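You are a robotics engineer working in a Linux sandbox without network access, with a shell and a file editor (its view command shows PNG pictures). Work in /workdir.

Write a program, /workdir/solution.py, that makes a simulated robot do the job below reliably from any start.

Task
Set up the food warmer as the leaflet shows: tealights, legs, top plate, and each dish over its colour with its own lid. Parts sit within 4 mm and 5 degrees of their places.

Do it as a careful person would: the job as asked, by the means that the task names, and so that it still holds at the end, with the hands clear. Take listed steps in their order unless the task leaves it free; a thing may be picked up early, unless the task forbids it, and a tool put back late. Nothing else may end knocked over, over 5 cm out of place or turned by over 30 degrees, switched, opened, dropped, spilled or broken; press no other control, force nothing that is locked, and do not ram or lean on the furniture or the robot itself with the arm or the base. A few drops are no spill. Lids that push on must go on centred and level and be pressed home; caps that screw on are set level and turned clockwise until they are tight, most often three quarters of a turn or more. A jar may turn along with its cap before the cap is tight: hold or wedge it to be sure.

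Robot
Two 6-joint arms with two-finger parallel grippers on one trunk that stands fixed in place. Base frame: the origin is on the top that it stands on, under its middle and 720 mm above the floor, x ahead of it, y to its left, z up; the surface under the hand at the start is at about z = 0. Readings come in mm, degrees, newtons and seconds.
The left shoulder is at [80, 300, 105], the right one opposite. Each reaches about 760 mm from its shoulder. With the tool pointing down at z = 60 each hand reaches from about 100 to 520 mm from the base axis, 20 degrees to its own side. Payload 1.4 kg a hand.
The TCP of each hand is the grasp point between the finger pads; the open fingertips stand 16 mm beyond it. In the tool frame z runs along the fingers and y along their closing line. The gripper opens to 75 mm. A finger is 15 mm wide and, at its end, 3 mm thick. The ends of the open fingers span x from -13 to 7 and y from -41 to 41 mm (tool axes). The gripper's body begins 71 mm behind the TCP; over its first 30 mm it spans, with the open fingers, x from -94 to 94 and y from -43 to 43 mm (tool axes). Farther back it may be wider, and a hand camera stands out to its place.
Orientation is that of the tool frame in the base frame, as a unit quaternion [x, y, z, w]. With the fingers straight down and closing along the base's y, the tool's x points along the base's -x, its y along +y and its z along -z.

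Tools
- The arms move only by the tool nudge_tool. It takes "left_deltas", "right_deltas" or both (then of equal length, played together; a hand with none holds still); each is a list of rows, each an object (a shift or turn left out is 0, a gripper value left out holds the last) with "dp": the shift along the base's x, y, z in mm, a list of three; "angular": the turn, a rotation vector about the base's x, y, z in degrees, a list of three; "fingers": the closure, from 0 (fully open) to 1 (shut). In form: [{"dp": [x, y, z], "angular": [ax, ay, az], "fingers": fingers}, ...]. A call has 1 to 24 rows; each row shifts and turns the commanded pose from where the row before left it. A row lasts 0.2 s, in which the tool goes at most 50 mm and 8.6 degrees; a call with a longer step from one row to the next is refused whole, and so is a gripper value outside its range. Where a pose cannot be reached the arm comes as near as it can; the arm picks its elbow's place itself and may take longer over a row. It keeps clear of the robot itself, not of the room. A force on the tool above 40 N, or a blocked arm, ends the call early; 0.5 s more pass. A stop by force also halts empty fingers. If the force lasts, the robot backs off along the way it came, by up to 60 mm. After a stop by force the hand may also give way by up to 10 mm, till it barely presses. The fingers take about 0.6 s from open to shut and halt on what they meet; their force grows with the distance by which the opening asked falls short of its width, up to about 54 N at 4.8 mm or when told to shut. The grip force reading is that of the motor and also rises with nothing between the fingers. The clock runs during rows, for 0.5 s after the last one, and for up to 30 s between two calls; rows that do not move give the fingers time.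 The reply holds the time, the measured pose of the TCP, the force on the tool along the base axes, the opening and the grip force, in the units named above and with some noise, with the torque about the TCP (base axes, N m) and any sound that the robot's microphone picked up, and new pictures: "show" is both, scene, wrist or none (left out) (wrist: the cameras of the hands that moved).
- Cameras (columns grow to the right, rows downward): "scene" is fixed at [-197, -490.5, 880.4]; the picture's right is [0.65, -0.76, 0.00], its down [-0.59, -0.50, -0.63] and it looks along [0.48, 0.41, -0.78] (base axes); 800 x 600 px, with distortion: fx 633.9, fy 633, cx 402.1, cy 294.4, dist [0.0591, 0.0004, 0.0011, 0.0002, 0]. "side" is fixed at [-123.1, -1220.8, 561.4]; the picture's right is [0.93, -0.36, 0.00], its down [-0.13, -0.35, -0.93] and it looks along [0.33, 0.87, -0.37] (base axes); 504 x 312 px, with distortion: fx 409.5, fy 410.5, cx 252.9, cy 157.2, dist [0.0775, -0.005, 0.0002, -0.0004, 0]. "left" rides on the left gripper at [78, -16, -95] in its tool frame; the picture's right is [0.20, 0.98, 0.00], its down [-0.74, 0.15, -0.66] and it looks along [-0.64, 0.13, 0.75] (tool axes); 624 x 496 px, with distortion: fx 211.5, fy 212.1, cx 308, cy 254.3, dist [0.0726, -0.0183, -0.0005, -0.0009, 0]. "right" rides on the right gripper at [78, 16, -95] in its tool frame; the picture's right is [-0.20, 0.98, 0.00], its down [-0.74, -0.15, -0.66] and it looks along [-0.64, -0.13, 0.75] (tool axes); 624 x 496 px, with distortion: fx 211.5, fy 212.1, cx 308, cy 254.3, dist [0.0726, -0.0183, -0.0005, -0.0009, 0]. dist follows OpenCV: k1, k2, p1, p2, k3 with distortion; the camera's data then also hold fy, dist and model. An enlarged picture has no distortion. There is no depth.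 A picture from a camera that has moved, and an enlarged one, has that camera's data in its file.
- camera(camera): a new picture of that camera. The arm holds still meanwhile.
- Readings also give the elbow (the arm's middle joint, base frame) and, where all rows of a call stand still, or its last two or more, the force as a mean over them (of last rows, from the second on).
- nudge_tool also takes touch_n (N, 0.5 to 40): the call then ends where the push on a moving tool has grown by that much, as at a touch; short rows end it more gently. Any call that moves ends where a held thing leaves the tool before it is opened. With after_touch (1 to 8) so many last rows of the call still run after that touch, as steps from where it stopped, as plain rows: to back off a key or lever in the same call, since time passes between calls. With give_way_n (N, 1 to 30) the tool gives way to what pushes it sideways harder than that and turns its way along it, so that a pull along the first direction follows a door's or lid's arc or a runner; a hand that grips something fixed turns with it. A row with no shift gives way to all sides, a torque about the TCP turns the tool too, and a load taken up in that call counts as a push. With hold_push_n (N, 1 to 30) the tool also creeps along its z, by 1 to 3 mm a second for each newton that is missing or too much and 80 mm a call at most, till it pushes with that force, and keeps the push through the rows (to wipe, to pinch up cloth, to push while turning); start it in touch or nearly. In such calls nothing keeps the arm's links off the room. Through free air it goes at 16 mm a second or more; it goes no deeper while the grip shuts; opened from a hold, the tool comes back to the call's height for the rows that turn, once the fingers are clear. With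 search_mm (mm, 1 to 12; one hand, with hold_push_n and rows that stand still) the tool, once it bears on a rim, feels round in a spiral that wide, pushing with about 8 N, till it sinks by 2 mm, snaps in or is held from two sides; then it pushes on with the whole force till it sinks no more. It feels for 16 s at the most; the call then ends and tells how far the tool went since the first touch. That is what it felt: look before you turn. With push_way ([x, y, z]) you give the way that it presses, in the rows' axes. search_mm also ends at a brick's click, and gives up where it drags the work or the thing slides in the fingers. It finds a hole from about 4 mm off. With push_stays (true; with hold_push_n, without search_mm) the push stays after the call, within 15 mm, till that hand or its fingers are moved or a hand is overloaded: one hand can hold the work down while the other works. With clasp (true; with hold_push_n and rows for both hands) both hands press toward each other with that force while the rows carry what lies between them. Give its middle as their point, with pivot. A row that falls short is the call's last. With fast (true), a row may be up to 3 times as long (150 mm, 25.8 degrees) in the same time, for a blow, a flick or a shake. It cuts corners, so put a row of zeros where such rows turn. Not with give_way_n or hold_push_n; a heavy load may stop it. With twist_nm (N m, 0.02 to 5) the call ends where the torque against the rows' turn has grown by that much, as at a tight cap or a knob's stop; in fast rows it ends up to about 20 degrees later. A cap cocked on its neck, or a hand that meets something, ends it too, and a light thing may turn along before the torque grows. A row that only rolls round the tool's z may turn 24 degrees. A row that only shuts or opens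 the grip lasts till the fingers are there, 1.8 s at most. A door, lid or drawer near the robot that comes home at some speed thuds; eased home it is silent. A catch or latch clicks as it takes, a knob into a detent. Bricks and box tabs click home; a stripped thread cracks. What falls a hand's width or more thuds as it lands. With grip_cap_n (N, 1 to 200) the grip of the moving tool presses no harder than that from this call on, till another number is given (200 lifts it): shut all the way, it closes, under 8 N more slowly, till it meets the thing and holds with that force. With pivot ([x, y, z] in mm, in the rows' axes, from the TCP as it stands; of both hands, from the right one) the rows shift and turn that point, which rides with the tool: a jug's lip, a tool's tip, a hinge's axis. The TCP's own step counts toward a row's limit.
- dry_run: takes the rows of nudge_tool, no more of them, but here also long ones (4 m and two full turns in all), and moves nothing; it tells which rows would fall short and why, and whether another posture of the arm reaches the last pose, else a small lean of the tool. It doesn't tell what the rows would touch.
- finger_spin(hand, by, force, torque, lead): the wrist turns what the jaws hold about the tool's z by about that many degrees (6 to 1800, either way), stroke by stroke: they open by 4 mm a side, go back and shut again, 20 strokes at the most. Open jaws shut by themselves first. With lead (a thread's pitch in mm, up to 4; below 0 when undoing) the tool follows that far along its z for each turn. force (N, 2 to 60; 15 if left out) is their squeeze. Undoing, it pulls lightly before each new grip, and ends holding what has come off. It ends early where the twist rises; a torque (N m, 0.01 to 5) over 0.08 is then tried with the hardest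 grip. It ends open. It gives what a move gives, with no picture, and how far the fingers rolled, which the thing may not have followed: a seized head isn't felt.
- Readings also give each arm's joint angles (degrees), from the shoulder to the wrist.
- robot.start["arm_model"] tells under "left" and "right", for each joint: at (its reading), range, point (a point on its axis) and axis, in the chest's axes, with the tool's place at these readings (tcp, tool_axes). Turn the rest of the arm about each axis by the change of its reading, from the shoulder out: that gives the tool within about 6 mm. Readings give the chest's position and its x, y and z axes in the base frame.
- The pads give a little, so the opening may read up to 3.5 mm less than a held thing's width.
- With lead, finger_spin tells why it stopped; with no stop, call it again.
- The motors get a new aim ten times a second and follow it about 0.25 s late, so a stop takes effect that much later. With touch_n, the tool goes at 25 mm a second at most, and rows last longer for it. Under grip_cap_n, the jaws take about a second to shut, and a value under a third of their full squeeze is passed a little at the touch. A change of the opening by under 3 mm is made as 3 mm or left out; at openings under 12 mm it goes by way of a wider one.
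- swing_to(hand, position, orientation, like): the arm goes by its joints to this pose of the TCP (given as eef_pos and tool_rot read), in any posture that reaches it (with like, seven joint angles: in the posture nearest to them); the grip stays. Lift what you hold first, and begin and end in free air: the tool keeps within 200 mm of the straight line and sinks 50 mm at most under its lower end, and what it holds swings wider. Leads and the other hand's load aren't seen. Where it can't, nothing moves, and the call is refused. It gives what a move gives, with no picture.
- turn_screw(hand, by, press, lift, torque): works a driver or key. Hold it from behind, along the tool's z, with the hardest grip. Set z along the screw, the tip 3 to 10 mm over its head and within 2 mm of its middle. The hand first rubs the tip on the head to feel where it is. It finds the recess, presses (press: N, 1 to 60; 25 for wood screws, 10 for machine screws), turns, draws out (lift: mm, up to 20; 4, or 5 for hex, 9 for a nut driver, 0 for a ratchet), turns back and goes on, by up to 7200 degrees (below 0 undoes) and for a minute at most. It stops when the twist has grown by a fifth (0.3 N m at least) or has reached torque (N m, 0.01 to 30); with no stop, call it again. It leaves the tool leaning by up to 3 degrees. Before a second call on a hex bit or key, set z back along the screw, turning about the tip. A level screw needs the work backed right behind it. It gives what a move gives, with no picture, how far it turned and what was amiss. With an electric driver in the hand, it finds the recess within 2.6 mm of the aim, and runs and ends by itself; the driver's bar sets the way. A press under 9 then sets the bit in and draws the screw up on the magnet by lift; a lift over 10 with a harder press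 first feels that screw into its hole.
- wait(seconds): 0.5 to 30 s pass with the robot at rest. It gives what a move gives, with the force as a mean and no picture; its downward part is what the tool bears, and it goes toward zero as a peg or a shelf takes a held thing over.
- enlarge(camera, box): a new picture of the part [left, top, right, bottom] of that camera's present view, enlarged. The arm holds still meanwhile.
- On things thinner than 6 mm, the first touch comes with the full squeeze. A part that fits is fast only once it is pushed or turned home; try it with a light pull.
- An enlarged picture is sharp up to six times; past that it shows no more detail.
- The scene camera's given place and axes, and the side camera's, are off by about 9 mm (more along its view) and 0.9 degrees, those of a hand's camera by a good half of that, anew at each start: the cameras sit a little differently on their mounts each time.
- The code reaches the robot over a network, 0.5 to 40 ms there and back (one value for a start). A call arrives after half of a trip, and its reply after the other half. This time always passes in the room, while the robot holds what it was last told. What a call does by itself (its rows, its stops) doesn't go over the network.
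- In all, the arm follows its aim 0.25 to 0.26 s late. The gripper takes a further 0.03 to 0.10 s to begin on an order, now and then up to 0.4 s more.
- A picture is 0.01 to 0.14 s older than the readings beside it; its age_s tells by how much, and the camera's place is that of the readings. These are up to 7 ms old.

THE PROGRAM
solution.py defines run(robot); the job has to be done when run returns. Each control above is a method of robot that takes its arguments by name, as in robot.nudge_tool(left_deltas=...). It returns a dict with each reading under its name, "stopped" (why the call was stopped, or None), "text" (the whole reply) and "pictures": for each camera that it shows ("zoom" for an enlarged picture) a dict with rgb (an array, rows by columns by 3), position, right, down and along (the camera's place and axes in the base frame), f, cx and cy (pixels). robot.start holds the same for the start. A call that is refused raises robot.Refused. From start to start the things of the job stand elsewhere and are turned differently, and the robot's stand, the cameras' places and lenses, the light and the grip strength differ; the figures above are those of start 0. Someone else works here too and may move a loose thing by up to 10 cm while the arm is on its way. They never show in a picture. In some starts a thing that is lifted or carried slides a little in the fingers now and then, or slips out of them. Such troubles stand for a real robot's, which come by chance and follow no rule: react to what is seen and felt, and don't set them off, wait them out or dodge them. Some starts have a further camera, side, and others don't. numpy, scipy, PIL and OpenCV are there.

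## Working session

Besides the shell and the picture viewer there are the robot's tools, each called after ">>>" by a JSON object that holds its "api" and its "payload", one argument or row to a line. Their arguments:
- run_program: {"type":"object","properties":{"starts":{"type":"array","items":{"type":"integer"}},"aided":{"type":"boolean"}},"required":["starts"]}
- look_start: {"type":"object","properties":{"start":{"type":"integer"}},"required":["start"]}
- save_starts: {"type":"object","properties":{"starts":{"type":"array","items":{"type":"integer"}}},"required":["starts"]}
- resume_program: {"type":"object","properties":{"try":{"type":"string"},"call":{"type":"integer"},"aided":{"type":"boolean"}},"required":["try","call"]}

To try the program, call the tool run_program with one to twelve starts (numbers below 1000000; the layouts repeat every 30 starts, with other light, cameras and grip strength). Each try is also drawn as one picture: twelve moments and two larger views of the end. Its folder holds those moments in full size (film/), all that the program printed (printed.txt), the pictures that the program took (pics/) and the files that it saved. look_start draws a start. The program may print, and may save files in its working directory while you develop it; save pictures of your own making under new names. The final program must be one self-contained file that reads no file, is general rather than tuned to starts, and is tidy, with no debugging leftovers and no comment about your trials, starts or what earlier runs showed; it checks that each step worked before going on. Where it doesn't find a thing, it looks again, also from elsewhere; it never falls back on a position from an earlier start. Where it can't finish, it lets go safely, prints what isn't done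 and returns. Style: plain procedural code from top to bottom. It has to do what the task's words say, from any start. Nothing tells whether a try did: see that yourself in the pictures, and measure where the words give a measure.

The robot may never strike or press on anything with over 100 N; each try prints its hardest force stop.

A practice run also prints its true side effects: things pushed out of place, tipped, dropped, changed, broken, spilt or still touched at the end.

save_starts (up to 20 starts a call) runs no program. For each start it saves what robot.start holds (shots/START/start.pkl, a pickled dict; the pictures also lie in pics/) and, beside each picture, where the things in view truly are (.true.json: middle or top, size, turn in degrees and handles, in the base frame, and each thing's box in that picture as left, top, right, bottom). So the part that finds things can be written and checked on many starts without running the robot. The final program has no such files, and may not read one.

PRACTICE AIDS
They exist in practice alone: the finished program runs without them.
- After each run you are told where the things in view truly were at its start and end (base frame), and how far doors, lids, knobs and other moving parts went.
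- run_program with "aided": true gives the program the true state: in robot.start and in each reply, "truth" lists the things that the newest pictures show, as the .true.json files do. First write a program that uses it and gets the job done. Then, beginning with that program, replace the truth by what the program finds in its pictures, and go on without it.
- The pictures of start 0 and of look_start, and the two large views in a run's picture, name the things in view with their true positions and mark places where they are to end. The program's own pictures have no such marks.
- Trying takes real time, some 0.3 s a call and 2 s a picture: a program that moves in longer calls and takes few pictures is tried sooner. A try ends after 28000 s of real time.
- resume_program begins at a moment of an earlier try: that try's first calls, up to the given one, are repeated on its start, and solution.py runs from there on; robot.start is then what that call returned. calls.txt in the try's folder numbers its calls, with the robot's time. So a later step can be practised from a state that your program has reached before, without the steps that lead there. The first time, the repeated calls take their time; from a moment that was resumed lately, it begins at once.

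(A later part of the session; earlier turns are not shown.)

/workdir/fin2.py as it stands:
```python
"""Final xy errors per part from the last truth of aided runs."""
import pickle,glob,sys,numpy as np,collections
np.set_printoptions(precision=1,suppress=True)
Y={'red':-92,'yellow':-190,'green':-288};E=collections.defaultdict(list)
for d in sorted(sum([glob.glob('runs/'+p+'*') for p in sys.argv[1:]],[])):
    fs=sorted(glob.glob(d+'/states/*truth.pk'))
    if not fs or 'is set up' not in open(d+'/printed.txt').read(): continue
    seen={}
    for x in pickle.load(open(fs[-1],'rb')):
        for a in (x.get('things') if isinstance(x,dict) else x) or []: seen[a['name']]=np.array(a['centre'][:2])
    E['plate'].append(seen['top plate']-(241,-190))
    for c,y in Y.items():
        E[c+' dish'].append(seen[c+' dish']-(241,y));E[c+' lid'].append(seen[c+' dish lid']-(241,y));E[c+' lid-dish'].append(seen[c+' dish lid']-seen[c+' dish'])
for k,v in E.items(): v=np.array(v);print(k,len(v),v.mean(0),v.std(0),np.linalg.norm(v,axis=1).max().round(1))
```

>>> {"api": "run_program", "payload": {
  "starts": [84,80,75,74,83,86,87,88,89,90,91,92],
  "aided": true
}}

```text
start 84: the program ran to its end; ended at 974 s after 617 calls; force stops 0; side effects: none; picture: runs/031_start84/film.png
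truly, at the start (base frame, mm): warmer leg middle [441.0, 215.0, 53.0], turned 0.0 degrees; warmer leg middle [441.0, 338.0, 53.0], turned 0.0 degrees; top plate middle [406.0, -190.0, 40.0], turned -90.0 degrees; tealight middle [473.0, 40.0, 16.0], turned -90.0 degrees; red dish middle [221.0, 185.0, 27.0], turned -90.0 degrees; red dish lid middle [331.0, -450.0, 29.0], turned -90.0 degrees; tealight middle [473.0, 112.0, 16.0], turned -90.0 degrees; yellow dish middle [346.0, 205.0, 27.0], turned -90.0 degrees; yellow dish lid middle [445.0, -450.0, 29.0], turned -90.0 degrees; tealight middle [371.0, 325.0, 16.0], turned -90.0 degrees; green dish middle [271.0, 315.0, 27.0], turned -90.0 degrees; green dish lid middle [217.0, -450.0, 29.0], turned -90.0 degrees; warmer base middle [241.0, -190.0, 21.0], turned -90.0 degrees; warmer parts board middle [331.0, -60.0, 10.0], turned -90.0 degrees; blue drying cloth middle [602.0, -497.0, 22.0], its own corners [[544.0, -388.0, 1.0], [603.0, -503.0, 1.0], [513.0, -625.0, 13.0], [666.0, -511.0, 1.0]], 18% lying open; food warmer leaflet middle [607.0, -61.0, 133.0], turned -90.0 degrees
truly, at the end (base frame, mm): warmer leg middle [241.0, -348.0, 66.0], turned -90.0 degrees; warmer leg middle [241.0, -32.0, 66.0], turned -90.0 degrees; top plate middle [240.0, -189.0, 117.0], turned -90.0 degrees; tealight middle [242.0, -287.0, 30.0], turned 114.0 degrees; red dish middle [241.0, -89.0, 86.0], turned -53.0 degrees; red dish lid middle [240.0, -91.0, 119.0], turned -25.0 degrees; tealight middle [241.0, -190.0, 30.0], turned -90.0 degrees; yellow dish middle [243.0, -190.0, 86.0], turned -133.0 degrees; yellow dish lid middle [241.0, -190.0, 119.0], turned 12.0 degrees; tealight middle [241.0, -93.0, 30.0],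 turned 107.0 degrees; green dish middle [241.0, -288.0, 86.0], turned -142.0 degrees; green dish lid middle [242.0, -289.0, 119.0], turned -49.0 degrees; warmer base middle [241.0, -190.0, 21.0], turned -90.0 degrees; blue drying cloth middle [602.0, -497.0, 22.0], its own corners [[544.0, -388.0, 1.0], [603.0, -503.0, 1.0], [513.0, -625.0, 13.0], [666.0, -511.0, 1.0]], 18% lying open; warmer parts board middle [331.0, -60.0, 10.0], turned -90.0 degrees
The food warmer is set up.

start 80: the program ran to its end; ended at 1000 s after 655 calls; force stops 0; side effects: none; picture: runs/031_start80/film.png
truly, at the start (base frame, mm): warmer leg middle [441.0, 215.0, 53.0], turned 0.0 degrees; warmer leg middle [441.0, 338.0, 53.0], turned 0.0 degrees; top plate middle [406.0, -190.0, 40.0], turned -90.0 degrees; tealight middle [473.0, 40.0, 16.0], turned -90.0 degrees; red dish middle [221.0, 185.0, 27.0], turned -90.0 degrees; red dish lid middle [331.0, -450.0, 29.0], turned -90.0 degrees; tealight middle [473.0, 112.0, 16.0], turned -90.0 degrees; yellow dish middle [346.0, 205.0, 27.0], turned -90.0 degrees; yellow dish lid middle [445.0, -450.0, 29.0], turned -90.0 degrees; tealight middle [371.0, 325.0, 16.0], turned -90.0 degrees; green dish middle [271.0, 315.0, 27.0], turned -90.0 degrees; green dish lid middle [217.0, -450.0, 29.0], turned -90.0 degrees; warmer base middle [241.0, -190.0, 21.0], turned -90.0 degrees; warmer parts board middle [331.0, -60.0, 10.0], turned -90.0 degrees; blue drying cloth middle [602.0, -497.0, 22.0], its own corners [[544.0, -388.0, 1.0], [603.0, -503.0, 1.0], [513.0, -625.0, 13.0], [666.0, -511.0, 1.0]], 18% lying open; food warmer leaflet middle [599.0, -60.0, 133.0], turned -90.0 degrees
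truly, at the end (base frame, mm): warmer leg middle [241.0, -348.0, 66.0], turned -90.0 degrees; warmer leg middle [241.0, -32.0, 66.0], turned -90.0 degrees; top plate middle [240.0, -190.0, 117.0], turned -90.0 degrees; tealight middle [241.0, -288.0, 30.0], turned -156.0 degrees; red dish middle [239.0, -89.0, 86.0], turned -77.0 degrees; red dish lid middle [239.0, -90.0, 119.0], turned -35.0 degrees; tealight middle [241.0, -191.0, 30.0], turned -90.0 degrees; yellow dish middle [242.0, -189.0, 86.0], turned -126.0 degrees; yellow dish lid middle [241.0, -190.0, 119.0], turned 6.0 degrees; tealight middle [241.0, -93.0, 30.0], turned 105.0 degrees; green dish middle [242.0, -287.0, 86.0], turned -136.0 degrees; green dish lid middle [241.0, -287.0, 119.0], turned -59.0 degrees; warmer base middle [241.0, -190.0, 21.0], turned -90.0 degrees; warmer parts board middle [331.0, -60.0, 10.0], turned -90.0 degrees; blue drying cloth middle [602.0, -497.0, 22.0], its own corners [[544.0, -388.0, 1.0], [603.0, -503.0, 1.0], [513.0, -625.0, 13.0], [666.0, -511.0, 1.0]], 18% lying open
The food warmer is set up.

start 75: the program ran to its end; ended at 1167 s after 733 calls; force stops 0; side effects: none; picture: runs/031_start75/film.png
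truly, at the start (base frame, mm): warmer leg middle [441.0, 215.0, 53.0], turned 0.0 degrees; warmer leg middle [441.0, 338.0, 53.0], turned 0.0 degrees; top plate middle [406.0, -190.0, 40.0], turned -90.0 degrees; tealight middle [473.0, 40.0, 16.0], turned -90.0 degrees; red dish middle [221.0, 185.0, 27.0], turned -90.0 degrees; red dish lid middle [331.0, -450.0, 29.0], turned -90.0 degrees; tealight middle [473.0, 112.0, 16.0], turned -90.0 degrees; yellow dish middle [346.0, 205.0, 27.0], turned -90.0 degrees; yellow dish lid middle [445.0, -450.0, 29.0], turned -90.0 degrees; tealight middle [371.0, 325.0, 16.0], turned -90.0 degrees; green dish middle [271.0, 315.0, 27.0], turned -90.0 degrees; green dish lid middle [217.0, -450.0, 29.0], turned -90.0 degrees; warmer base middle [241.0, -190.0, 21.0], turned -90.0 degrees; warmer parts board middle [331.0, -60.0, 10.0], turned -90.0 degrees; blue drying cloth middle [602.0, -497.0, 22.0], its own corners [[544.0, -388.0, 1.0], [603.0, -503.0, 1.0], [513.0, -625.0, 13.0], [666.0, -511.0, 1.0]], 18% lying open; food warmer leaflet middle [599.0, -60.0, 133.0], turned -90.0 degrees
truly, at the end (base frame, mm): warmer leg middle [241.0, -348.0, 66.0], turned -90.0 degrees; warmer leg middle [240.0, -32.0, 66.0], turned -90.0 degrees; top plate middle [240.0, -189.0, 117.0], turned -90.0 degrees; tealight middle [241.0, -288.0, 30.0], turned 128.0 degrees; red dish middle [240.0, -91.0, 86.0], turned -98.0 degrees; red dish lid middle [239.0, -93.0, 119.0], turned -35.0 degrees; tealight middle [241.0, -190.0, 30.0], turned -95.0 degrees; yellow dish middle [241.0, -190.0, 86.0], turned -131.0 degrees; yellow dish lid middle [241.0, -191.0, 119.0], turned -59.0 degrees; tealight middle [241.0, -92.0, 30.0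], turned 105.0 degrees; green dish middle [242.0, -288.0, 86.0], turned -142.0 degrees; green dish lid middle [241.0, -288.0, 119.0], turned -72.0 degrees; warmer base middle [241.0, -190.0, 21.0], turned -90.0 degrees; warmer parts board middle [331.0, -60.0, 10.0], turned -90.0 degrees; blue drying cloth middle [602.0, -497.0, 22.0], its own corners [[544.0, -388.0, 1.0], [603.0, -503.0, 1.0], [513.0, -625.0, 13.0], [666.0, -511.0, 1.0]], 18% lying open
Setback: something has been moved near the leg 2.
The food warmer is set up.

start 74: the program ran to its end; ended at 1072 s after 688 calls; force stops 0; side effects: none; picture: runs/031_start74/film.png
truly, at the start (base frame, mm): warmer leg middle [441.0, 215.0, 53.0], turned 0.0 degrees; warmer leg middle [441.0, 338.0, 53.0], turned 0.0 degrees; top plate middle [406.0, -190.0, 40.0], turned -90.0 degrees; tealight middle [473.0, 40.0, 16.0], turned -90.0 degrees; red dish middle [221.0, 185.0, 27.0], turned -90.0 degrees; red dish lid middle [331.0, -450.0, 29.0], turned -90.0 degrees; tealight middle [473.0, 112.0, 16.0], turned -90.0 degrees; yellow dish middle [346.0, 205.0, 27.0], turned -90.0 degrees; yellow dish lid middle [445.0, -450.0, 29.0], turned -90.0 degrees; tealight middle [371.0, 325.0, 16.0], turned -90.0 degrees; green dish middle [271.0, 315.0, 27.0], turned -90.0 degrees; green dish lid middle [217.0, -450.0, 29.0], turned -90.0 degrees; warmer base middle [241.0, -190.0, 21.0], turned -90.0 degrees; warmer parts board middle [331.0, -60.0, 10.0], turned -90.0 degrees; blue drying cloth middle [602.0, -497.0, 22.0], its own corners [[544.0, -388.0, 1.0], [603.0, -503.0, 1.0], [513.0, -625.0, 13.0], [666.0, -511.0, 1.0]], 18% lying open; food warmer leaflet middle [609.0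, -35.0, 133.0], turned -90.0 degrees
truly, at the end (base frame, mm): warmer leg middle [241.0, -348.0, 66.0], turned -90.0 degrees; warmer leg middle [241.0, -32.0, 66.0], turned -90.0 degrees; top plate middle [240.0, -190.0, 117.0], turned -90.0 degrees; tealight middle [241.0, -288.0, 30.0], turned 102.0 degrees; red dish middle [242.0, -91.0, 86.0], turned -48.0 degrees; red dish lid middle [242.0, -93.0, 119.0], turned -30.0 degrees; tealight middle [241.0, -190.0, 30.0], turned -113.0 degrees; yellow dish middle [242.0, -189.0, 86.0], turned -130.0 degrees; yellow dish lid middle [241.0, -191.0, 119.0], turned 12.0 degrees; tealight middle [241.0, -92.0, 30.0], turned 108.0 degrees; green dish middle [242.0, -287.0, 86.0], turned -144.0 degrees; green dish lid middle [241.0, -288.0, 119.0], turned -48.0 degrees; warmer base middle [241.0, -190.0, 21.0], turned -90.0 degrees; blue drying cloth middle [602.0, -497.0, 22.0], its own corners [[544.0, -388.0, 1.0], [603.0, -503.0, 1.0], [513.0, -625.0, 13.0], [666.0, -511.0, 1.0]], 18% lying open; warmer parts board middle [331.0, -60.0, 10.0], turned -90.0 degrees
Setback: the green dish slipped out of the right hand.
The food warmer is set up.

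start 83: the program ran to its end; ended at 1064 s after 675 calls; force stops 0; side effects: none; picture: runs/031_start83/film.png
truly, at the start (base frame, mm): warmer leg middle [441.0, 215.0, 53.0], turned 0.0 degrees; warmer leg middle [441.0, 338.0, 53.0], turned 0.0 degrees; top plate middle [406.0, -190.0, 40.0], turned -90.0 degrees; tealight middle [473.0, 40.0, 16.0], turned -90.0 degrees; red dish middle [221.0, 185.0, 27.0], turned -90.0 degrees; red dish lid middle [331.0, -450.0, 29.0], turned -90.0 degrees; tealight middle [473.0, 112.0, 16.0], turned -90.0 degrees; yellow dish middle [346.0, 205.0, 27.0], turned -90.0 degrees; yellow dish lid middle [445.0, -450.0, 29.0], turned -90.0 degrees; tealight middle [371.0, 325.0, 16.0], turned -90.0 degrees; green dish middle [271.0, 315.0, 27.0], turned -90.0 degrees; green dish lid middle [217.0, -450.0, 29.0], turned -90.0 degrees; warmer base middle [241.0, -190.0, 21.0], turned -90.0 degrees; warmer parts board middle [331.0, -60.0, 10.0], turned -90.0 degrees; blue drying cloth middle [602.0, -497.0, 22.0], its own corners [[544.0, -388.0, 1.0], [603.0, -503.0, 1.0], [513.0, -625.0, 13.0], [666.0, -511.0, 1.0]], 18% lying open; food warmer leaflet middle [599.0, -60.0, 133.0], turned -90.0 degrees
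truly, at the end (base frame, mm): warmer leg middle [242.0, -348.0, 66.0], turned -90.0 degrees; warmer leg middle [241.0, -32.0, 66.0], turned -90.0 degrees; top plate middle [241.0, -190.0, 117.0], turned -90.0 degrees; tealight middle [241.0, -288.0, 30.0], turned -148.0 degrees; red dish middle [239.0, -93.0, 86.0], turned -172.0 degrees; red dish lid middle [240.0, -93.0, 119.0], turned -34.0 degrees; tealight middle [241.0, -190.0, 30.0], turned -89.0 degrees; yellow dish middle [241.0, -190.0, 86.0], turned -121.0 degrees; yellow dish lid middle [241.0, -190.0, 119.0], turned -59.0 degrees; tealight middle [241.0, -92.0, 30.0], turned 107.0 degrees; green dish middle [243.0, -288.0, 86.0], turned -148.0 degrees; green dish lid middle [242.0, -288.0, 119.0], turned -64.0 degrees; warmer base middle [241.0, -190.0, 21.0], turned -90.0 degrees; warmer parts board middle [331.0, -60.0, 10.0], turned -90.0 degrees; blue drying cloth middle [602.0, -497.0, 22.0], its own corners [[544.0, -388.0, 1.0], [603.0, -503.0, 1.0], [513.0, -625.0, 13.0], [666.0, -511.0, 1.0]], 18% lying open
The food warmer is set up.

start 86: the program ran to its end; ended at 1070 s after 671 calls; force stops 0; side effects: none; picture: runs/031_start86/film.png
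truly, at the start (base frame, mm): warmer leg middle [441.0, 215.0, 53.0], turned 0.0 degrees; warmer leg middle [441.0, 338.0, 53.0], turned 0.0 degrees; top plate middle [406.0, -190.0, 40.0], turned -90.0 degrees; tealight middle [473.0, 40.0, 16.0], turned -90.0 degrees; red dish middle [221.0, 185.0, 27.0], turned -90.0 degrees; red dish lid middle [331.0, -450.0, 29.0], turned -90.0 degrees; tealight middle [473.0, 112.0, 16.0], turned -90.0 degrees; yellow dish middle [346.0, 205.0, 27.0], turned -90.0 degrees; yellow dish lid middle [445.0, -450.0, 29.0], turned -90.0 degrees; tealight middle [371.0, 325.0, 16.0], turned -90.0 degrees; green dish middle [271.0, 315.0, 27.0], turned -90.0 degrees; green dish lid middle [217.0, -450.0, 29.0], turned -90.0 degrees; warmer base middle [241.0, -190.0, 21.0], turned -90.0 degrees; warmer parts board middle [331.0, -60.0, 10.0], turned -90.0 degrees; blue drying cloth middle [602.0, -497.0, 22.0], its own corners [[544.0, -388.0, 1.0], [603.0, -503.0, 1.0], [513.0, -625.0, 13.0], [666.0, -511.0, 1.0]], 18% lying open; food warmer leaflet middle [599.0, -60.0, 133.0], turned -90.0 degrees
truly, at the end (base frame, mm): warmer leg middle [241.0, -348.0, 66.0], turned -90.0 degrees; warmer leg middle [242.0, -32.0, 66.0], turned -90.0 degrees; top plate middle [241.0, -191.0, 117.0], turned -90.0 degrees; tealight middle [241.0, -287.0, 30.0], turned -172.0 degrees; red dish middle [241.0, -92.0, 86.0], turned -56.0 degrees; red dish lid middle [240.0, -92.0, 119.0], turned -31.0 degrees; tealight middle [241.0, -190.0, 30.0], turned -120.0 degrees; yellow dish middle [241.0, -191.0, 86.0], turned -163.0 degrees; yellow dish lid middle [242.0, -190.0, 119.0], turned 17.0 degrees; tealight middle [241.0, -93.0, 30.0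], turned 107.0 degrees; green dish middle [242.0, -288.0, 86.0], turned -150.0 degrees; green dish lid middle [241.0, -288.0, 119.0], turned -63.0 degrees; warmer base middle [241.0, -190.0, 21.0], turned -90.0 degrees; blue drying cloth middle [602.0, -497.0, 22.0], its own corners [[544.0, -388.0, 1.0], [603.0, -503.0, 1.0], [513.0, -625.0, 13.0], [666.0, -511.0, 1.0]], 18% lying open; warmer parts board middle [331.0, -60.0, 10.0], turned -90.0 degrees
Setback: the leg 1 slid in the fingers and has been put back.
Setback: the yellow dish slipped out of the right hand.
Setback: the green lid slid in the fingers and has been put back.
The food warmer is set up.

start 87: the program ran to its end; ended at 945 s after 594 calls; force stops 0; side effects: none; picture: runs/031_start87/film.png
truly, at the start (base frame, mm): warmer leg middle [441.0, 215.0, 53.0], turned 0.0 degrees; warmer leg middle [441.0, 338.0, 53.0], turned 0.0 degrees; top plate middle [406.0, -190.0, 40.0], turned -90.0 degrees; tealight middle [473.0, 40.0, 16.0], turned -90.0 degrees; red dish middle [221.0, 185.0, 27.0], turned -90.0 degrees; red dish lid middle [331.0, -450.0, 29.0], turned -90.0 degrees; tealight middle [473.0, 112.0, 16.0], turned -90.0 degrees; yellow dish middle [346.0, 205.0, 27.0], turned -90.0 degrees; yellow dish lid middle [445.0, -450.0, 29.0], turned -90.0 degrees; tealight middle [371.0, 325.0, 16.0], turned -90.0 degrees; green dish middle [271.0, 315.0, 27.0], turned -90.0 degrees; green dish lid middle [217.0, -450.0, 29.0], turned -90.0 degrees; warmer base middle [241.0, -190.0, 21.0], turned -90.0 degrees; warmer parts board middle [331.0, -60.0, 10.0], turned -90.0 degrees; blue drying cloth middle [602.0, -497.0, 22.0], its own corners [[544.0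, -388.0, 1.0], [603.0, -503.0, 1.0], [513.0, -625.0, 13.0], [666.0, -511.0, 1.0]], 18% lying open; food warmer leaflet middle [599.0, -60.0, 133.0], turned -90.0 degrees
truly, at the end (base frame, mm): warmer leg middle [240.0, -348.0, 66.0], turned -90.0 degrees; warmer leg middle [240.0, -32.0, 66.0], turned -90.0 degrees; top plate middle [239.0, -191.0, 117.0], turned -90.0 degrees; tealight middle [240.0, -288.0, 30.0], turned 120.0 degrees; red dish middle [241.0, -91.0, 86.0], turned -60.0 degrees; red dish lid middle [241.0, -92.0, 119.0], turned -30.0 degrees; tealight middle [241.0, -190.0, 30.0], turned -94.0 degrees; yellow dish middle [241.0, -191.0, 86.0], turned -126.0 degrees; yellow dish lid middle [241.0, -190.0, 119.0], turned 12.0 degrees; tealight middle [240.0, -92.0, 30.0], turned 107.0 degrees; green dish middle [241.0, -288.0, 86.0], turned -147.0 degrees; green dish lid middle [241.0, -289.0, 119.0], turned -48.0 degrees; warmer base middle [241.0, -190.0, 21.0], turned -90.0 degrees; warmer parts board middle [331.0, -60.0, 10.0], turned -90.0 degrees; blue drying cloth middle [602.0, -497.0, 22.0], its own corners [[544.0, -388.0, 1.0], [603.0, -503.0, 1.0], [513.0, -625.0, 13.0], [666.0, -511.0, 1.0]], 18% lying open
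The food warmer is set up.

start 88: the program ran to its end; ended at 1031 s after 641 calls; force stops 0; side effects: none; picture: runs/031_start88/film.png
truly, at the start (base frame, mm): warmer leg middle [441.0, 215.0, 53.0], turned 0.0 degrees; warmer leg middle [441.0, 338.0, 53.0], turned 0.0 degrees; top plate middle [406.0, -190.0, 40.0], turned -90.0 degrees; tealight middle [473.0, 40.0, 16.0], turned -90.0 degrees; red dish middle [221.0, 185.0, 27.0], turned -90.0 degrees; red dish lid middle [331.0, -450.0, 29.0], turned -90.0 degrees; tealight middle [473.0, 112.0, 16.0], turned -90.0 degrees; yellow dish middle [346.0, 205.0, 27.0], turned -90.0 degrees; yellow dish lid middle [445.0, -450.0, 29.0], turned -90.0 degrees; tealight middle [371.0, 325.0, 16.0], turned -90.0 degrees; green dish middle [271.0, 315.0, 27.0], turned -90.0 degrees; green dish lid middle [217.0, -450.0, 29.0], turned -90.0 degrees; warmer base middle [241.0, -190.0, 21.0], turned -90.0 degrees; warmer parts board middle [331.0, -60.0, 10.0], turned -90.0 degrees; blue drying cloth middle [602.0, -497.0, 22.0], its own corners [[544.0, -388.0, 1.0], [603.0, -503.0, 1.0], [513.0, -625.0, 13.0], [666.0, -511.0, 1.0]], 18% lying open; food warmer leaflet middle [599.0, -60.0, 133.0], turned -90.0 degrees
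truly, at the end (base frame, mm): warmer leg middle [241.0, -349.0, 66.0], turned -90.0 degrees; warmer leg middle [241.0, -32.0, 66.0], turned 90.0 degrees; top plate middle [240.0, -191.0, 117.0], turned -90.0 degrees; tealight middle [241.0, -287.0, 30.0], turned 126.0 degrees; red dish middle [242.0, -91.0, 86.0], turned -72.0 degrees; red dish lid middle [241.0, -91.0, 119.0], turned -30.0 degrees; tealight middle [241.0, -191.0, 30.0], turned -54.0 degrees; yellow dish middle [241.0, -189.0, 86.0], turned -114.0 degrees; yellow dish lid middle [242.0, -190.0, 119.0], turned 12.0 degrees; tealight middle [240.0, -92.0, 30.0], turned 108.0 degrees; green dish middle [241.0, -288.0, 86.0], turned -150.0 degrees; green dish lid middle [241.0, -288.0, 119.0], turned -60.0 degrees; warmer base middle [241.0, -190.0, 21.0], turned -90.0 degrees; warmer parts board middle [331.0, -60.0, 10.0], turned -90.0 degrees; blue drying cloth middle [602.0, -497.0, 22.0], its own corners [[544.0, -388.0, 1.0], [603.0, -503.0, 1.0], [513.0, -625.0, 13.0], [666.0, -511.0, 1.0]], 18% lying open
The food warmer is set up.

start 89: the program ran to its end; ended at 1066 s after 664 calls; force stops 0; side effects: none; picture: runs/031_start89/film.png
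truly, at the start (base frame, mm): warmer leg middle [441.0, 215.0, 53.0], turned 0.0 degrees; warmer leg middle [441.0, 338.0, 53.0], turned 0.0 degrees; top plate middle [406.0, -190.0, 40.0], turned -90.0 degrees; tealight middle [473.0, 40.0, 16.0], turned -90.0 degrees; red dish middle [221.0, 185.0, 27.0], turned -90.0 degrees; red dish lid middle [331.0, -450.0, 29.0], turned -90.0 degrees; tealight middle [473.0, 112.0, 16.0], turned -90.0 degrees; yellow dish middle [346.0, 205.0, 27.0], turned -90.0 degrees; yellow dish lid middle [445.0, -450.0, 29.0], turned -90.0 degrees; tealight middle [371.0, 325.0, 16.0], turned -90.0 degrees; green dish middle [271.0, 315.0, 27.0], turned -90.0 degrees; green dish lid middle [217.0, -450.0, 29.0], turned -90.0 degrees; warmer base middle [241.0, -190.0, 21.0], turned -90.0 degrees; warmer parts board middle [331.0, -60.0, 10.0], turned -90.0 degrees; blue drying cloth middle [602.0, -497.0, 22.0], its own corners [[544.0, -388.0, 1.0], [603.0, -503.0, 1.0], [513.0, -625.0, 13.0], [666.0, -511.0, 1.0]], 18% lying open; food warmer leaflet middle [604.0, -36.0, 133.0], turned -89.0 degrees
truly, at the end (base frame, mm): warmer leg middle [240.0, -348.0, 66.0], turned -90.0 degrees; warmer leg middle [241.0, -32.0, 66.0], turned -90.0 degrees; top plate middle [240.0, -189.0, 117.0], turned -90.0 degrees; tealight middle [241.0, -288.0, 30.0], turned 121.0 degrees; red dish middle [240.0, -91.0, 86.0], turned -62.0 degrees; red dish lid middle [241.0, -91.0, 119.0], turned -34.0 degrees; tealight middle [241.0, -190.0, 30.0], turned -86.0 degrees; yellow dish middle [241.0, -190.0, 86.0], turned -118.0 degrees; yellow dish lid middle [241.0, -190.0, 119.0], turned 6.0 degrees; green dish middle [241.0, -286.0, 86.0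], turned -142.0 degrees; green dish lid middle [241.0, -287.0, 119.0], turned -56.0 degrees; warmer base middle [241.0, -190.0, 21.0], turned -90.0 degrees; blue drying cloth middle [602.0, -497.0, 22.0], its own corners [[544.0, -388.0, 1.0], [603.0, -503.0, 1.0], [513.0, -625.0, 13.0], [666.0, -511.0, 1.0]], 18% lying open; warmer parts board middle [331.0, -60.0, 10.0], turned -90.0 degrees
Setback: the red lid slipped out of the right hand.
Setback: the green lid slid in the fingers and has been put back.
The food warmer is set up.

start 90: the program ran to its end; ended at 900 s after 574 calls; force stops 0; side effects: none; picture: runs/031_start90/film.png
truly, at the start (base frame, mm): warmer leg middle [441.0, 215.0, 53.0], turned 0.0 degrees; warmer leg middle [441.0, 338.0, 53.0], turned 0.0 degrees; top plate middle [406.0, -190.0, 40.0], turned -90.0 degrees; tealight middle [473.0, 40.0, 16.0], turned -90.0 degrees; red dish middle [221.0, 185.0, 27.0], turned -90.0 degrees; red dish lid middle [331.0, -450.0, 29.0], turned -90.0 degrees; tealight middle [473.0, 112.0, 16.0], turned -90.0 degrees; yellow dish middle [346.0, 205.0, 27.0], turned -90.0 degrees; yellow dish lid middle [445.0, -450.0, 29.0], turned -90.0 degrees; tealight middle [371.0, 325.0, 16.0], turned -90.0 degrees; green dish middle [271.0, 315.0, 27.0], turned -90.0 degrees; green dish lid middle [217.0, -450.0, 29.0], turned -90.0 degrees; warmer base middle [241.0, -190.0, 21.0], turned -90.0 degrees; warmer parts board middle [331.0, -60.0, 10.0], turned -90.0 degrees; blue drying cloth middle [602.0, -497.0, 22.0], its own corners [[544.0, -388.0, 1.0], [603.0, -503.0, 1.0], [513.0, -625.0, 13.0], [666.0, -511.0, 1.0]], 18% lying open; food warmer leaflet middle [601.0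, -48.0, 133.0], turned -90.0 degrees
truly, at the end (base frame, mm): warmer leg middle [241.0, -349.0, 66.0], turned -90.0 degrees; warmer leg middle [241.0, -32.0, 66.0], turned -90.0 degrees; top plate middle [241.0, -191.0, 117.0], turned -90.0 degrees; tealight middle [241.0, -288.0, 30.0], turned -155.0 degrees; red dish middle [241.0, -92.0, 86.0], turned -72.0 degrees; red dish lid middle [240.0, -92.0, 119.0], turned -29.0 degrees; tealight middle [241.0, -190.0, 30.0], turned -76.0 degrees; yellow dish middle [241.0, -189.0, 86.0], turned -75.0 degrees; yellow dish lid middle [241.0, -190.0, 119.0], turned 6.0 degrees; tealight middle [241.0, -93.0, 30.0], turned 108.0 degrees; green dish middle [242.0, -288.0, 86.0], turned -150.0 degrees; green dish lid middle [241.0, -288.0, 119.0], turned -47.0 degrees; warmer base middle [241.0, -190.0, 21.0], turned -90.0 degrees; warmer parts board middle [331.0, -60.0, 10.0], turned -90.0 degrees; blue drying cloth middle [602.0, -497.0, 22.0], its own corners [[544.0, -388.0, 1.0], [603.0, -503.0, 1.0], [513.0, -625.0, 13.0], [666.0, -511.0, 1.0]], 18% lying open
The food warmer is set up.

start 91: the program ran to its end; ended at 983 s after 621 calls; force stops 0; side effects: none; picture: runs/031_start91/film.png
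truly, at the start (base frame, mm): warmer leg middle [441.0, 215.0, 53.0], turned 0.0 degrees; warmer leg middle [441.0, 338.0, 53.0], turned 0.0 degrees; top plate middle [406.0, -190.0, 40.0], turned -90.0 degrees; tealight middle [473.0, 40.0, 16.0], turned -90.0 degrees; red dish middle [221.0, 185.0, 27.0], turned -90.0 degrees; red dish lid middle [331.0, -450.0, 29.0], turned -90.0 degrees; tealight middle [473.0, 112.0, 16.0], turned -90.0 degrees; yellow dish middle [346.0, 205.0, 27.0], turned -90.0 degrees; yellow dish lid middle [445.0, -450.0, 29.0], turned -90.0 degrees; tealight middle [371.0, 325.0, 16.0], turned -90.0 degrees; green dish middle [271.0, 315.0, 27.0], turned -90.0 degrees; green dish lid middle [217.0, -450.0, 29.0], turned -90.0 degrees; warmer base middle [241.0, -190.0, 21.0], turned -90.0 degrees; warmer parts board middle [331.0, -60.0, 10.0], turned -90.0 degrees; blue drying cloth middle [602.0, -497.0, 22.0], its own corners [[544.0, -388.0, 1.0], [603.0, -503.0, 1.0], [513.0, -625.0, 13.0], [666.0, -511.0, 1.0]], 18% lying open; food warmer leaflet middle [599.0, -60.0, 133.0], turned -90.0 degrees
truly, at the end (base frame, mm): warmer leg middle [241.0, -348.0, 66.0], turned -90.0 degrees; warmer leg middle [241.0, -32.0, 66.0], turned -90.0 degrees; top plate middle [241.0, -191.0, 117.0], turned -90.0 degrees; tealight middle [241.0, -287.0, 30.0], turned -161.0 degrees; red dish middle [240.0, -91.0, 86.0], turned -61.0 degrees; red dish lid middle [240.0, -93.0, 119.0], turned -31.0 degrees; tealight middle [241.0, -190.0, 30.0], turned -90.0 degrees; yellow dish middle [239.0, -191.0, 86.0], turned -124.0 degrees; yellow dish lid middle [241.0, -190.0, 119.0], turned 7.0 degrees; tealight middle [241.0, -92.0, 30.0],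 turned 108.0 degrees; green dish middle [242.0, -288.0, 86.0], turned -142.0 degrees; green dish lid middle [242.0, -288.0, 119.0], turned -48.0 degrees; warmer base middle [241.0, -190.0, 21.0], turned -90.0 degrees; blue drying cloth middle [602.0, -497.0, 22.0], its own corners [[544.0, -388.0, 1.0], [603.0, -503.0, 1.0], [513.0, -625.0, 13.0], [666.0, -511.0, 1.0]], 18% lying open; warmer parts board middle [331.0, -60.0, 10.0], turned -90.0 degrees
The food warmer is set up.

start 92: the program ran to its end; ended at 987 s after 634 calls; force stops 0; side effects: none; picture: runs/031_start92/film.png
truly, at the start (base frame, mm): warmer leg middle [441.0, 215.0, 53.0], turned 0.0 degrees; warmer leg middle [441.0, 338.0, 53.0], turned 0.0 degrees; top plate middle [406.0, -190.0, 40.0], turned -90.0 degrees; tealight middle [473.0, 40.0, 16.0], turned -90.0 degrees; red dish middle [221.0, 185.0, 27.0], turned -90.0 degrees; red dish lid middle [331.0, -450.0, 29.0], turned -90.0 degrees; tealight middle [473.0, 112.0, 16.0], turned -90.0 degrees; yellow dish middle [346.0, 205.0, 27.0], turned -90.0 degrees; yellow dish lid middle [445.0, -450.0, 29.0], turned -90.0 degrees; tealight middle [371.0, 325.0, 16.0], turned -90.0 degrees; green dish middle [271.0, 315.0, 27.0], turned -90.0 degrees; green dish lid middle [217.0, -450.0, 29.0], turned -90.0 degrees; warmer base middle [241.0, -190.0, 21.0], turned -90.0 degrees; warmer parts board middle [331.0, -60.0, 10.0], turned -90.0 degrees; blue drying cloth middle [602.0, -497.0, 22.0], its own corners [[544.0, -388.0, 1.0], [603.0, -503.0, 1.0], [513.0, -625.0, 13.0], [666.0, -511.0, 1.0]], 18% lying open; food warmer leaflet middle [599.0, -60.0, 133.0], turned -90.0 degrees
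truly, at the end (base frame, mm): warmer leg middle [241.0, -348.0, 66.0], turned -90.0 degrees; warmer leg middle [241.0, -32.0, 66.0], turned -90.0 degrees; top plate middle [240.0, -190.0, 117.0], turned -90.0 degrees; tealight middle [241.0, -288.0, 30.0], turned -161.0 degrees; red dish middle [239.0, -91.0, 86.0], turned -73.0 degrees; red dish lid middle [240.0, -91.0, 119.0], turned -36.0 degrees; tealight middle [241.0, -191.0, 30.0], turned -97.0 degrees; yellow dish middle [242.0, -190.0, 86.0], turned -123.0 degrees; yellow dish lid middle [241.0, -190.0, 119.0], turned 12.0 degrees; tealight middle [241.0, -93.0, 30.0], turned 107.0 degrees; green dish middle [242.0, -288.0, 86.0], turned -143.0 degrees; green dish lid middle [242.0, -288.0, 119.0], turned -60.0 degrees; warmer base middle [241.0, -190.0, 21.0], turned -90.0 degrees; blue drying cloth middle [602.0, -497.0, 22.0], its own corners [[544.0, -388.0, 1.0], [603.0, -503.0, 1.0], [513.0, -625.0, 13.0], [666.0, -511.0, 1.0]], 18% lying open; warmer parts board middle [331.0, -60.0, 10.0], turned -90.0 degrees
The food warmer is set up.
```

```bash
cd /workdir; ls; ls runs | tail -30; cat build.sh; wc -l src/*.py
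```

```text
ba.pkl
build.sh
collect_body.py
core.py
crops.py
dv.py
ed.py
fake.py
fin.py
fin2.py
geo.py
jl.py
kin.py
lg.sh
lk.py
lv.py
mounts.pkl
par.sh
pics
plan_mc.py
plan_test.py
plot.py
rawcrops.py
runs
shots
sid.py
solution.py
src
src_v1
src_v2
src_v3
src_v4
src_v5
src_v6
src_v6pre
src_v7
start0
sup.py
sv.py
sv2.py
t1.py
t10.py
t11.py
t12.py
t13.py
t14.py
t15.py
t16.py
t17.py
t18.py
t19.py
t2.py
t20.py
t21.py
t22.py
t23.py
t24.py
t25.py
t26.py
t27.py
t27b.py
t28.py
t29.py
t3.py
t30.py
t31.py
t32.py
t33.py
t34.py
t35.py
t36.py
t37.py
t38.py
t39.py
t4.py
t40.py
t5.py
t6.py
t7.py
t8.py
t9.py
tmp
vis.py
029_start68
029_start69
029_start70
029_start71
029_start72
029_start73
030_start74
030_start75
030_start76
030_start77
030_start78
030_start79
030_start80
030_start81
030_start82
030_start83
030_start84
030_start85
031_start74
031_start75
031_start80
031_start83
031_start84
031_start86
031_start87
031_start88
031_start89
031_start90
031_start91
031_start92
#!/bin/bash
# build.sh [dev [faults-dict]]
cd /workdir; cat src/[0-9]_*.py > solution.py; cp solution.py core.py
if [ "$1" = dev ]; then cat src/dev.py >> solution.py; if [ -n "$2" ]; then echo "_FAULTS.update($2)" >> solution.py; fi; fi
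   249 src/1_models.py
   414 src/2_vision.py
   140 src/3_arms.py
   287 src/4_motion.py
   200 src/5_look.py
   516 src/6_job.py
   164 src/dev.py
    35 src/dev_tea.py
  2005 total
```

```bash
cd /workdir; python3 fin2.py 031; ls runs/031_start89
```

```text
plate 12 [-0.8 -0.2] [0.6 0.8] 2.2
red dish 12 [-0.6  1. ] [1.  1.1] 3.6
red lid 12 [-0.8  0.2] [0.8 1. ] 2.8
red lid-dish 12 [-0.2 -0.8] [0.8 0.9] 2.2
yellow dish 12 [0.2 0.1] [0.9 0.8] 2.2
yellow lid 12 [ 0.2 -0.2] [0.4 0.4] 1.0
yellow lid-dish 12 [-0.1 -0.2] [1.  0.9] 2.2
green dish 12 [0.8 0.3] [0.6 0.6] 2.0
green lid 12 [0.3 0. ] [0.5 0.6] 1.4
green lid-dish 12 [-0.4 -0.3] [0.6 0.5] 1.4
calls.txt
film
film.png
log.txt
ov
pics
printed.txt
raw.pkl
solution.py
states
```

```bash
cd /workdir; cp -r src src_v8; cat runs/031_start89/printed.txt | tail -30; ls runs/031_start89/film runs/031_start89/states | head -80; cat fin2.py
```

```text
Setback: the red lid slipped out of the right hand.
Setback: the green lid slid in the fingers and has been put back.
The food warmer is set up.
runs/031_start89/film:
00_0s.png
01_30s.png
02_102s.png
03_131s.png
04_196s.png
05_247s.png
06_355s.png
07_437s.png
08_611s.png
09_761s.png
10_990s.png
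11_1066s.png

runs/031_start89/states:
0021_survey.pkl
0027_look.pkl
0032_look.pkl
0035_look.pkl
0038_look.pkl
0052_look.pkl
0059_look.pkl
0066_look.pkl
0069_look.pkl
0078_look.pkl
0084_look.pkl
0089_look.pkl
0092_look.pkl
0095_look.pkl
0110_look.pkl
0117_look.pkl
0122_look.pkl
0124_look.pkl
0126_look.pkl
0137_look.pkl
0143_look.pkl
0148_look.pkl
0151_look.pkl
0162_look.pkl
0167_look.pkl
0173_look.pkl
0176_look.pkl
0179_look.pkl
0191_look.pkl
0198_look.pkl
0204_look.pkl
0207_look.pkl
0209_look.pkl
0220_look.pkl
0226_look.pkl
0232_look.pkl
0235_look.pkl
0238_look.pkl
0253_look.pkl
0262_look.pkl
0270_look.pkl
0273_look.pkl
0278_look.pkl
0290_look.pkl
0302_look.pkl
0323_look.pkl
0332_look.pkl
0340_look.pkl
0343_look.pkl
0345_look.pkl
0363_look.pkl
0369_look.pkl
0376_look.pkl
0378_look.pkl
0380_look.pkl
0392_look.pkl
0399_look.pkl
0405_look.pkl
0408_look.pkl
0411_look.pkl
0433_look.pkl
0439_look.pkl
0445_look.pkl
0448_look.pkl
0451_look.pkl
"""Final xy errors per part from the last truth of aided runs."""
import pickle,glob,sys,numpy as np,collections
np.set_printoptions(precision=1,suppress=True)
Y={'red':-92,'yellow':-190,'green':-288};E=collections.defaultdict(list)
for d in sorted(sum([glob.glob('runs/'+p+'*') for p in sys.argv[1:]],[])):
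    fs=sorted(glob.glob(d+'/states/*truth.pk'))
    if not fs or 'is set up' not in open(d+'/printed.txt').read(): continue
    seen={}
    for x in pickle.load(open(fs[-1],'rb')):
        for a in (x.get('things') if isinstance(x,dict) else x) or []: seen[a['name']]=np.array(a['centre'][:2])
    E['plate'].append(seen['top plate']-(241,-190))
    for c,y in Y.items():
        E[c+' dish'].append(seen[c+' dish']-(241,y));E[c+' lid'].append(seen[c+' dish lid']-(241,y));E[c+' lid-dish'].append(seen[c+' dish lid']-seen[c+' dish'])
for k,v in E.items(): v=np.array(v);print(k,len(v),v.mean(0),v.std(0),np.linalg.norm(v,axis=1).max().round(1))
```

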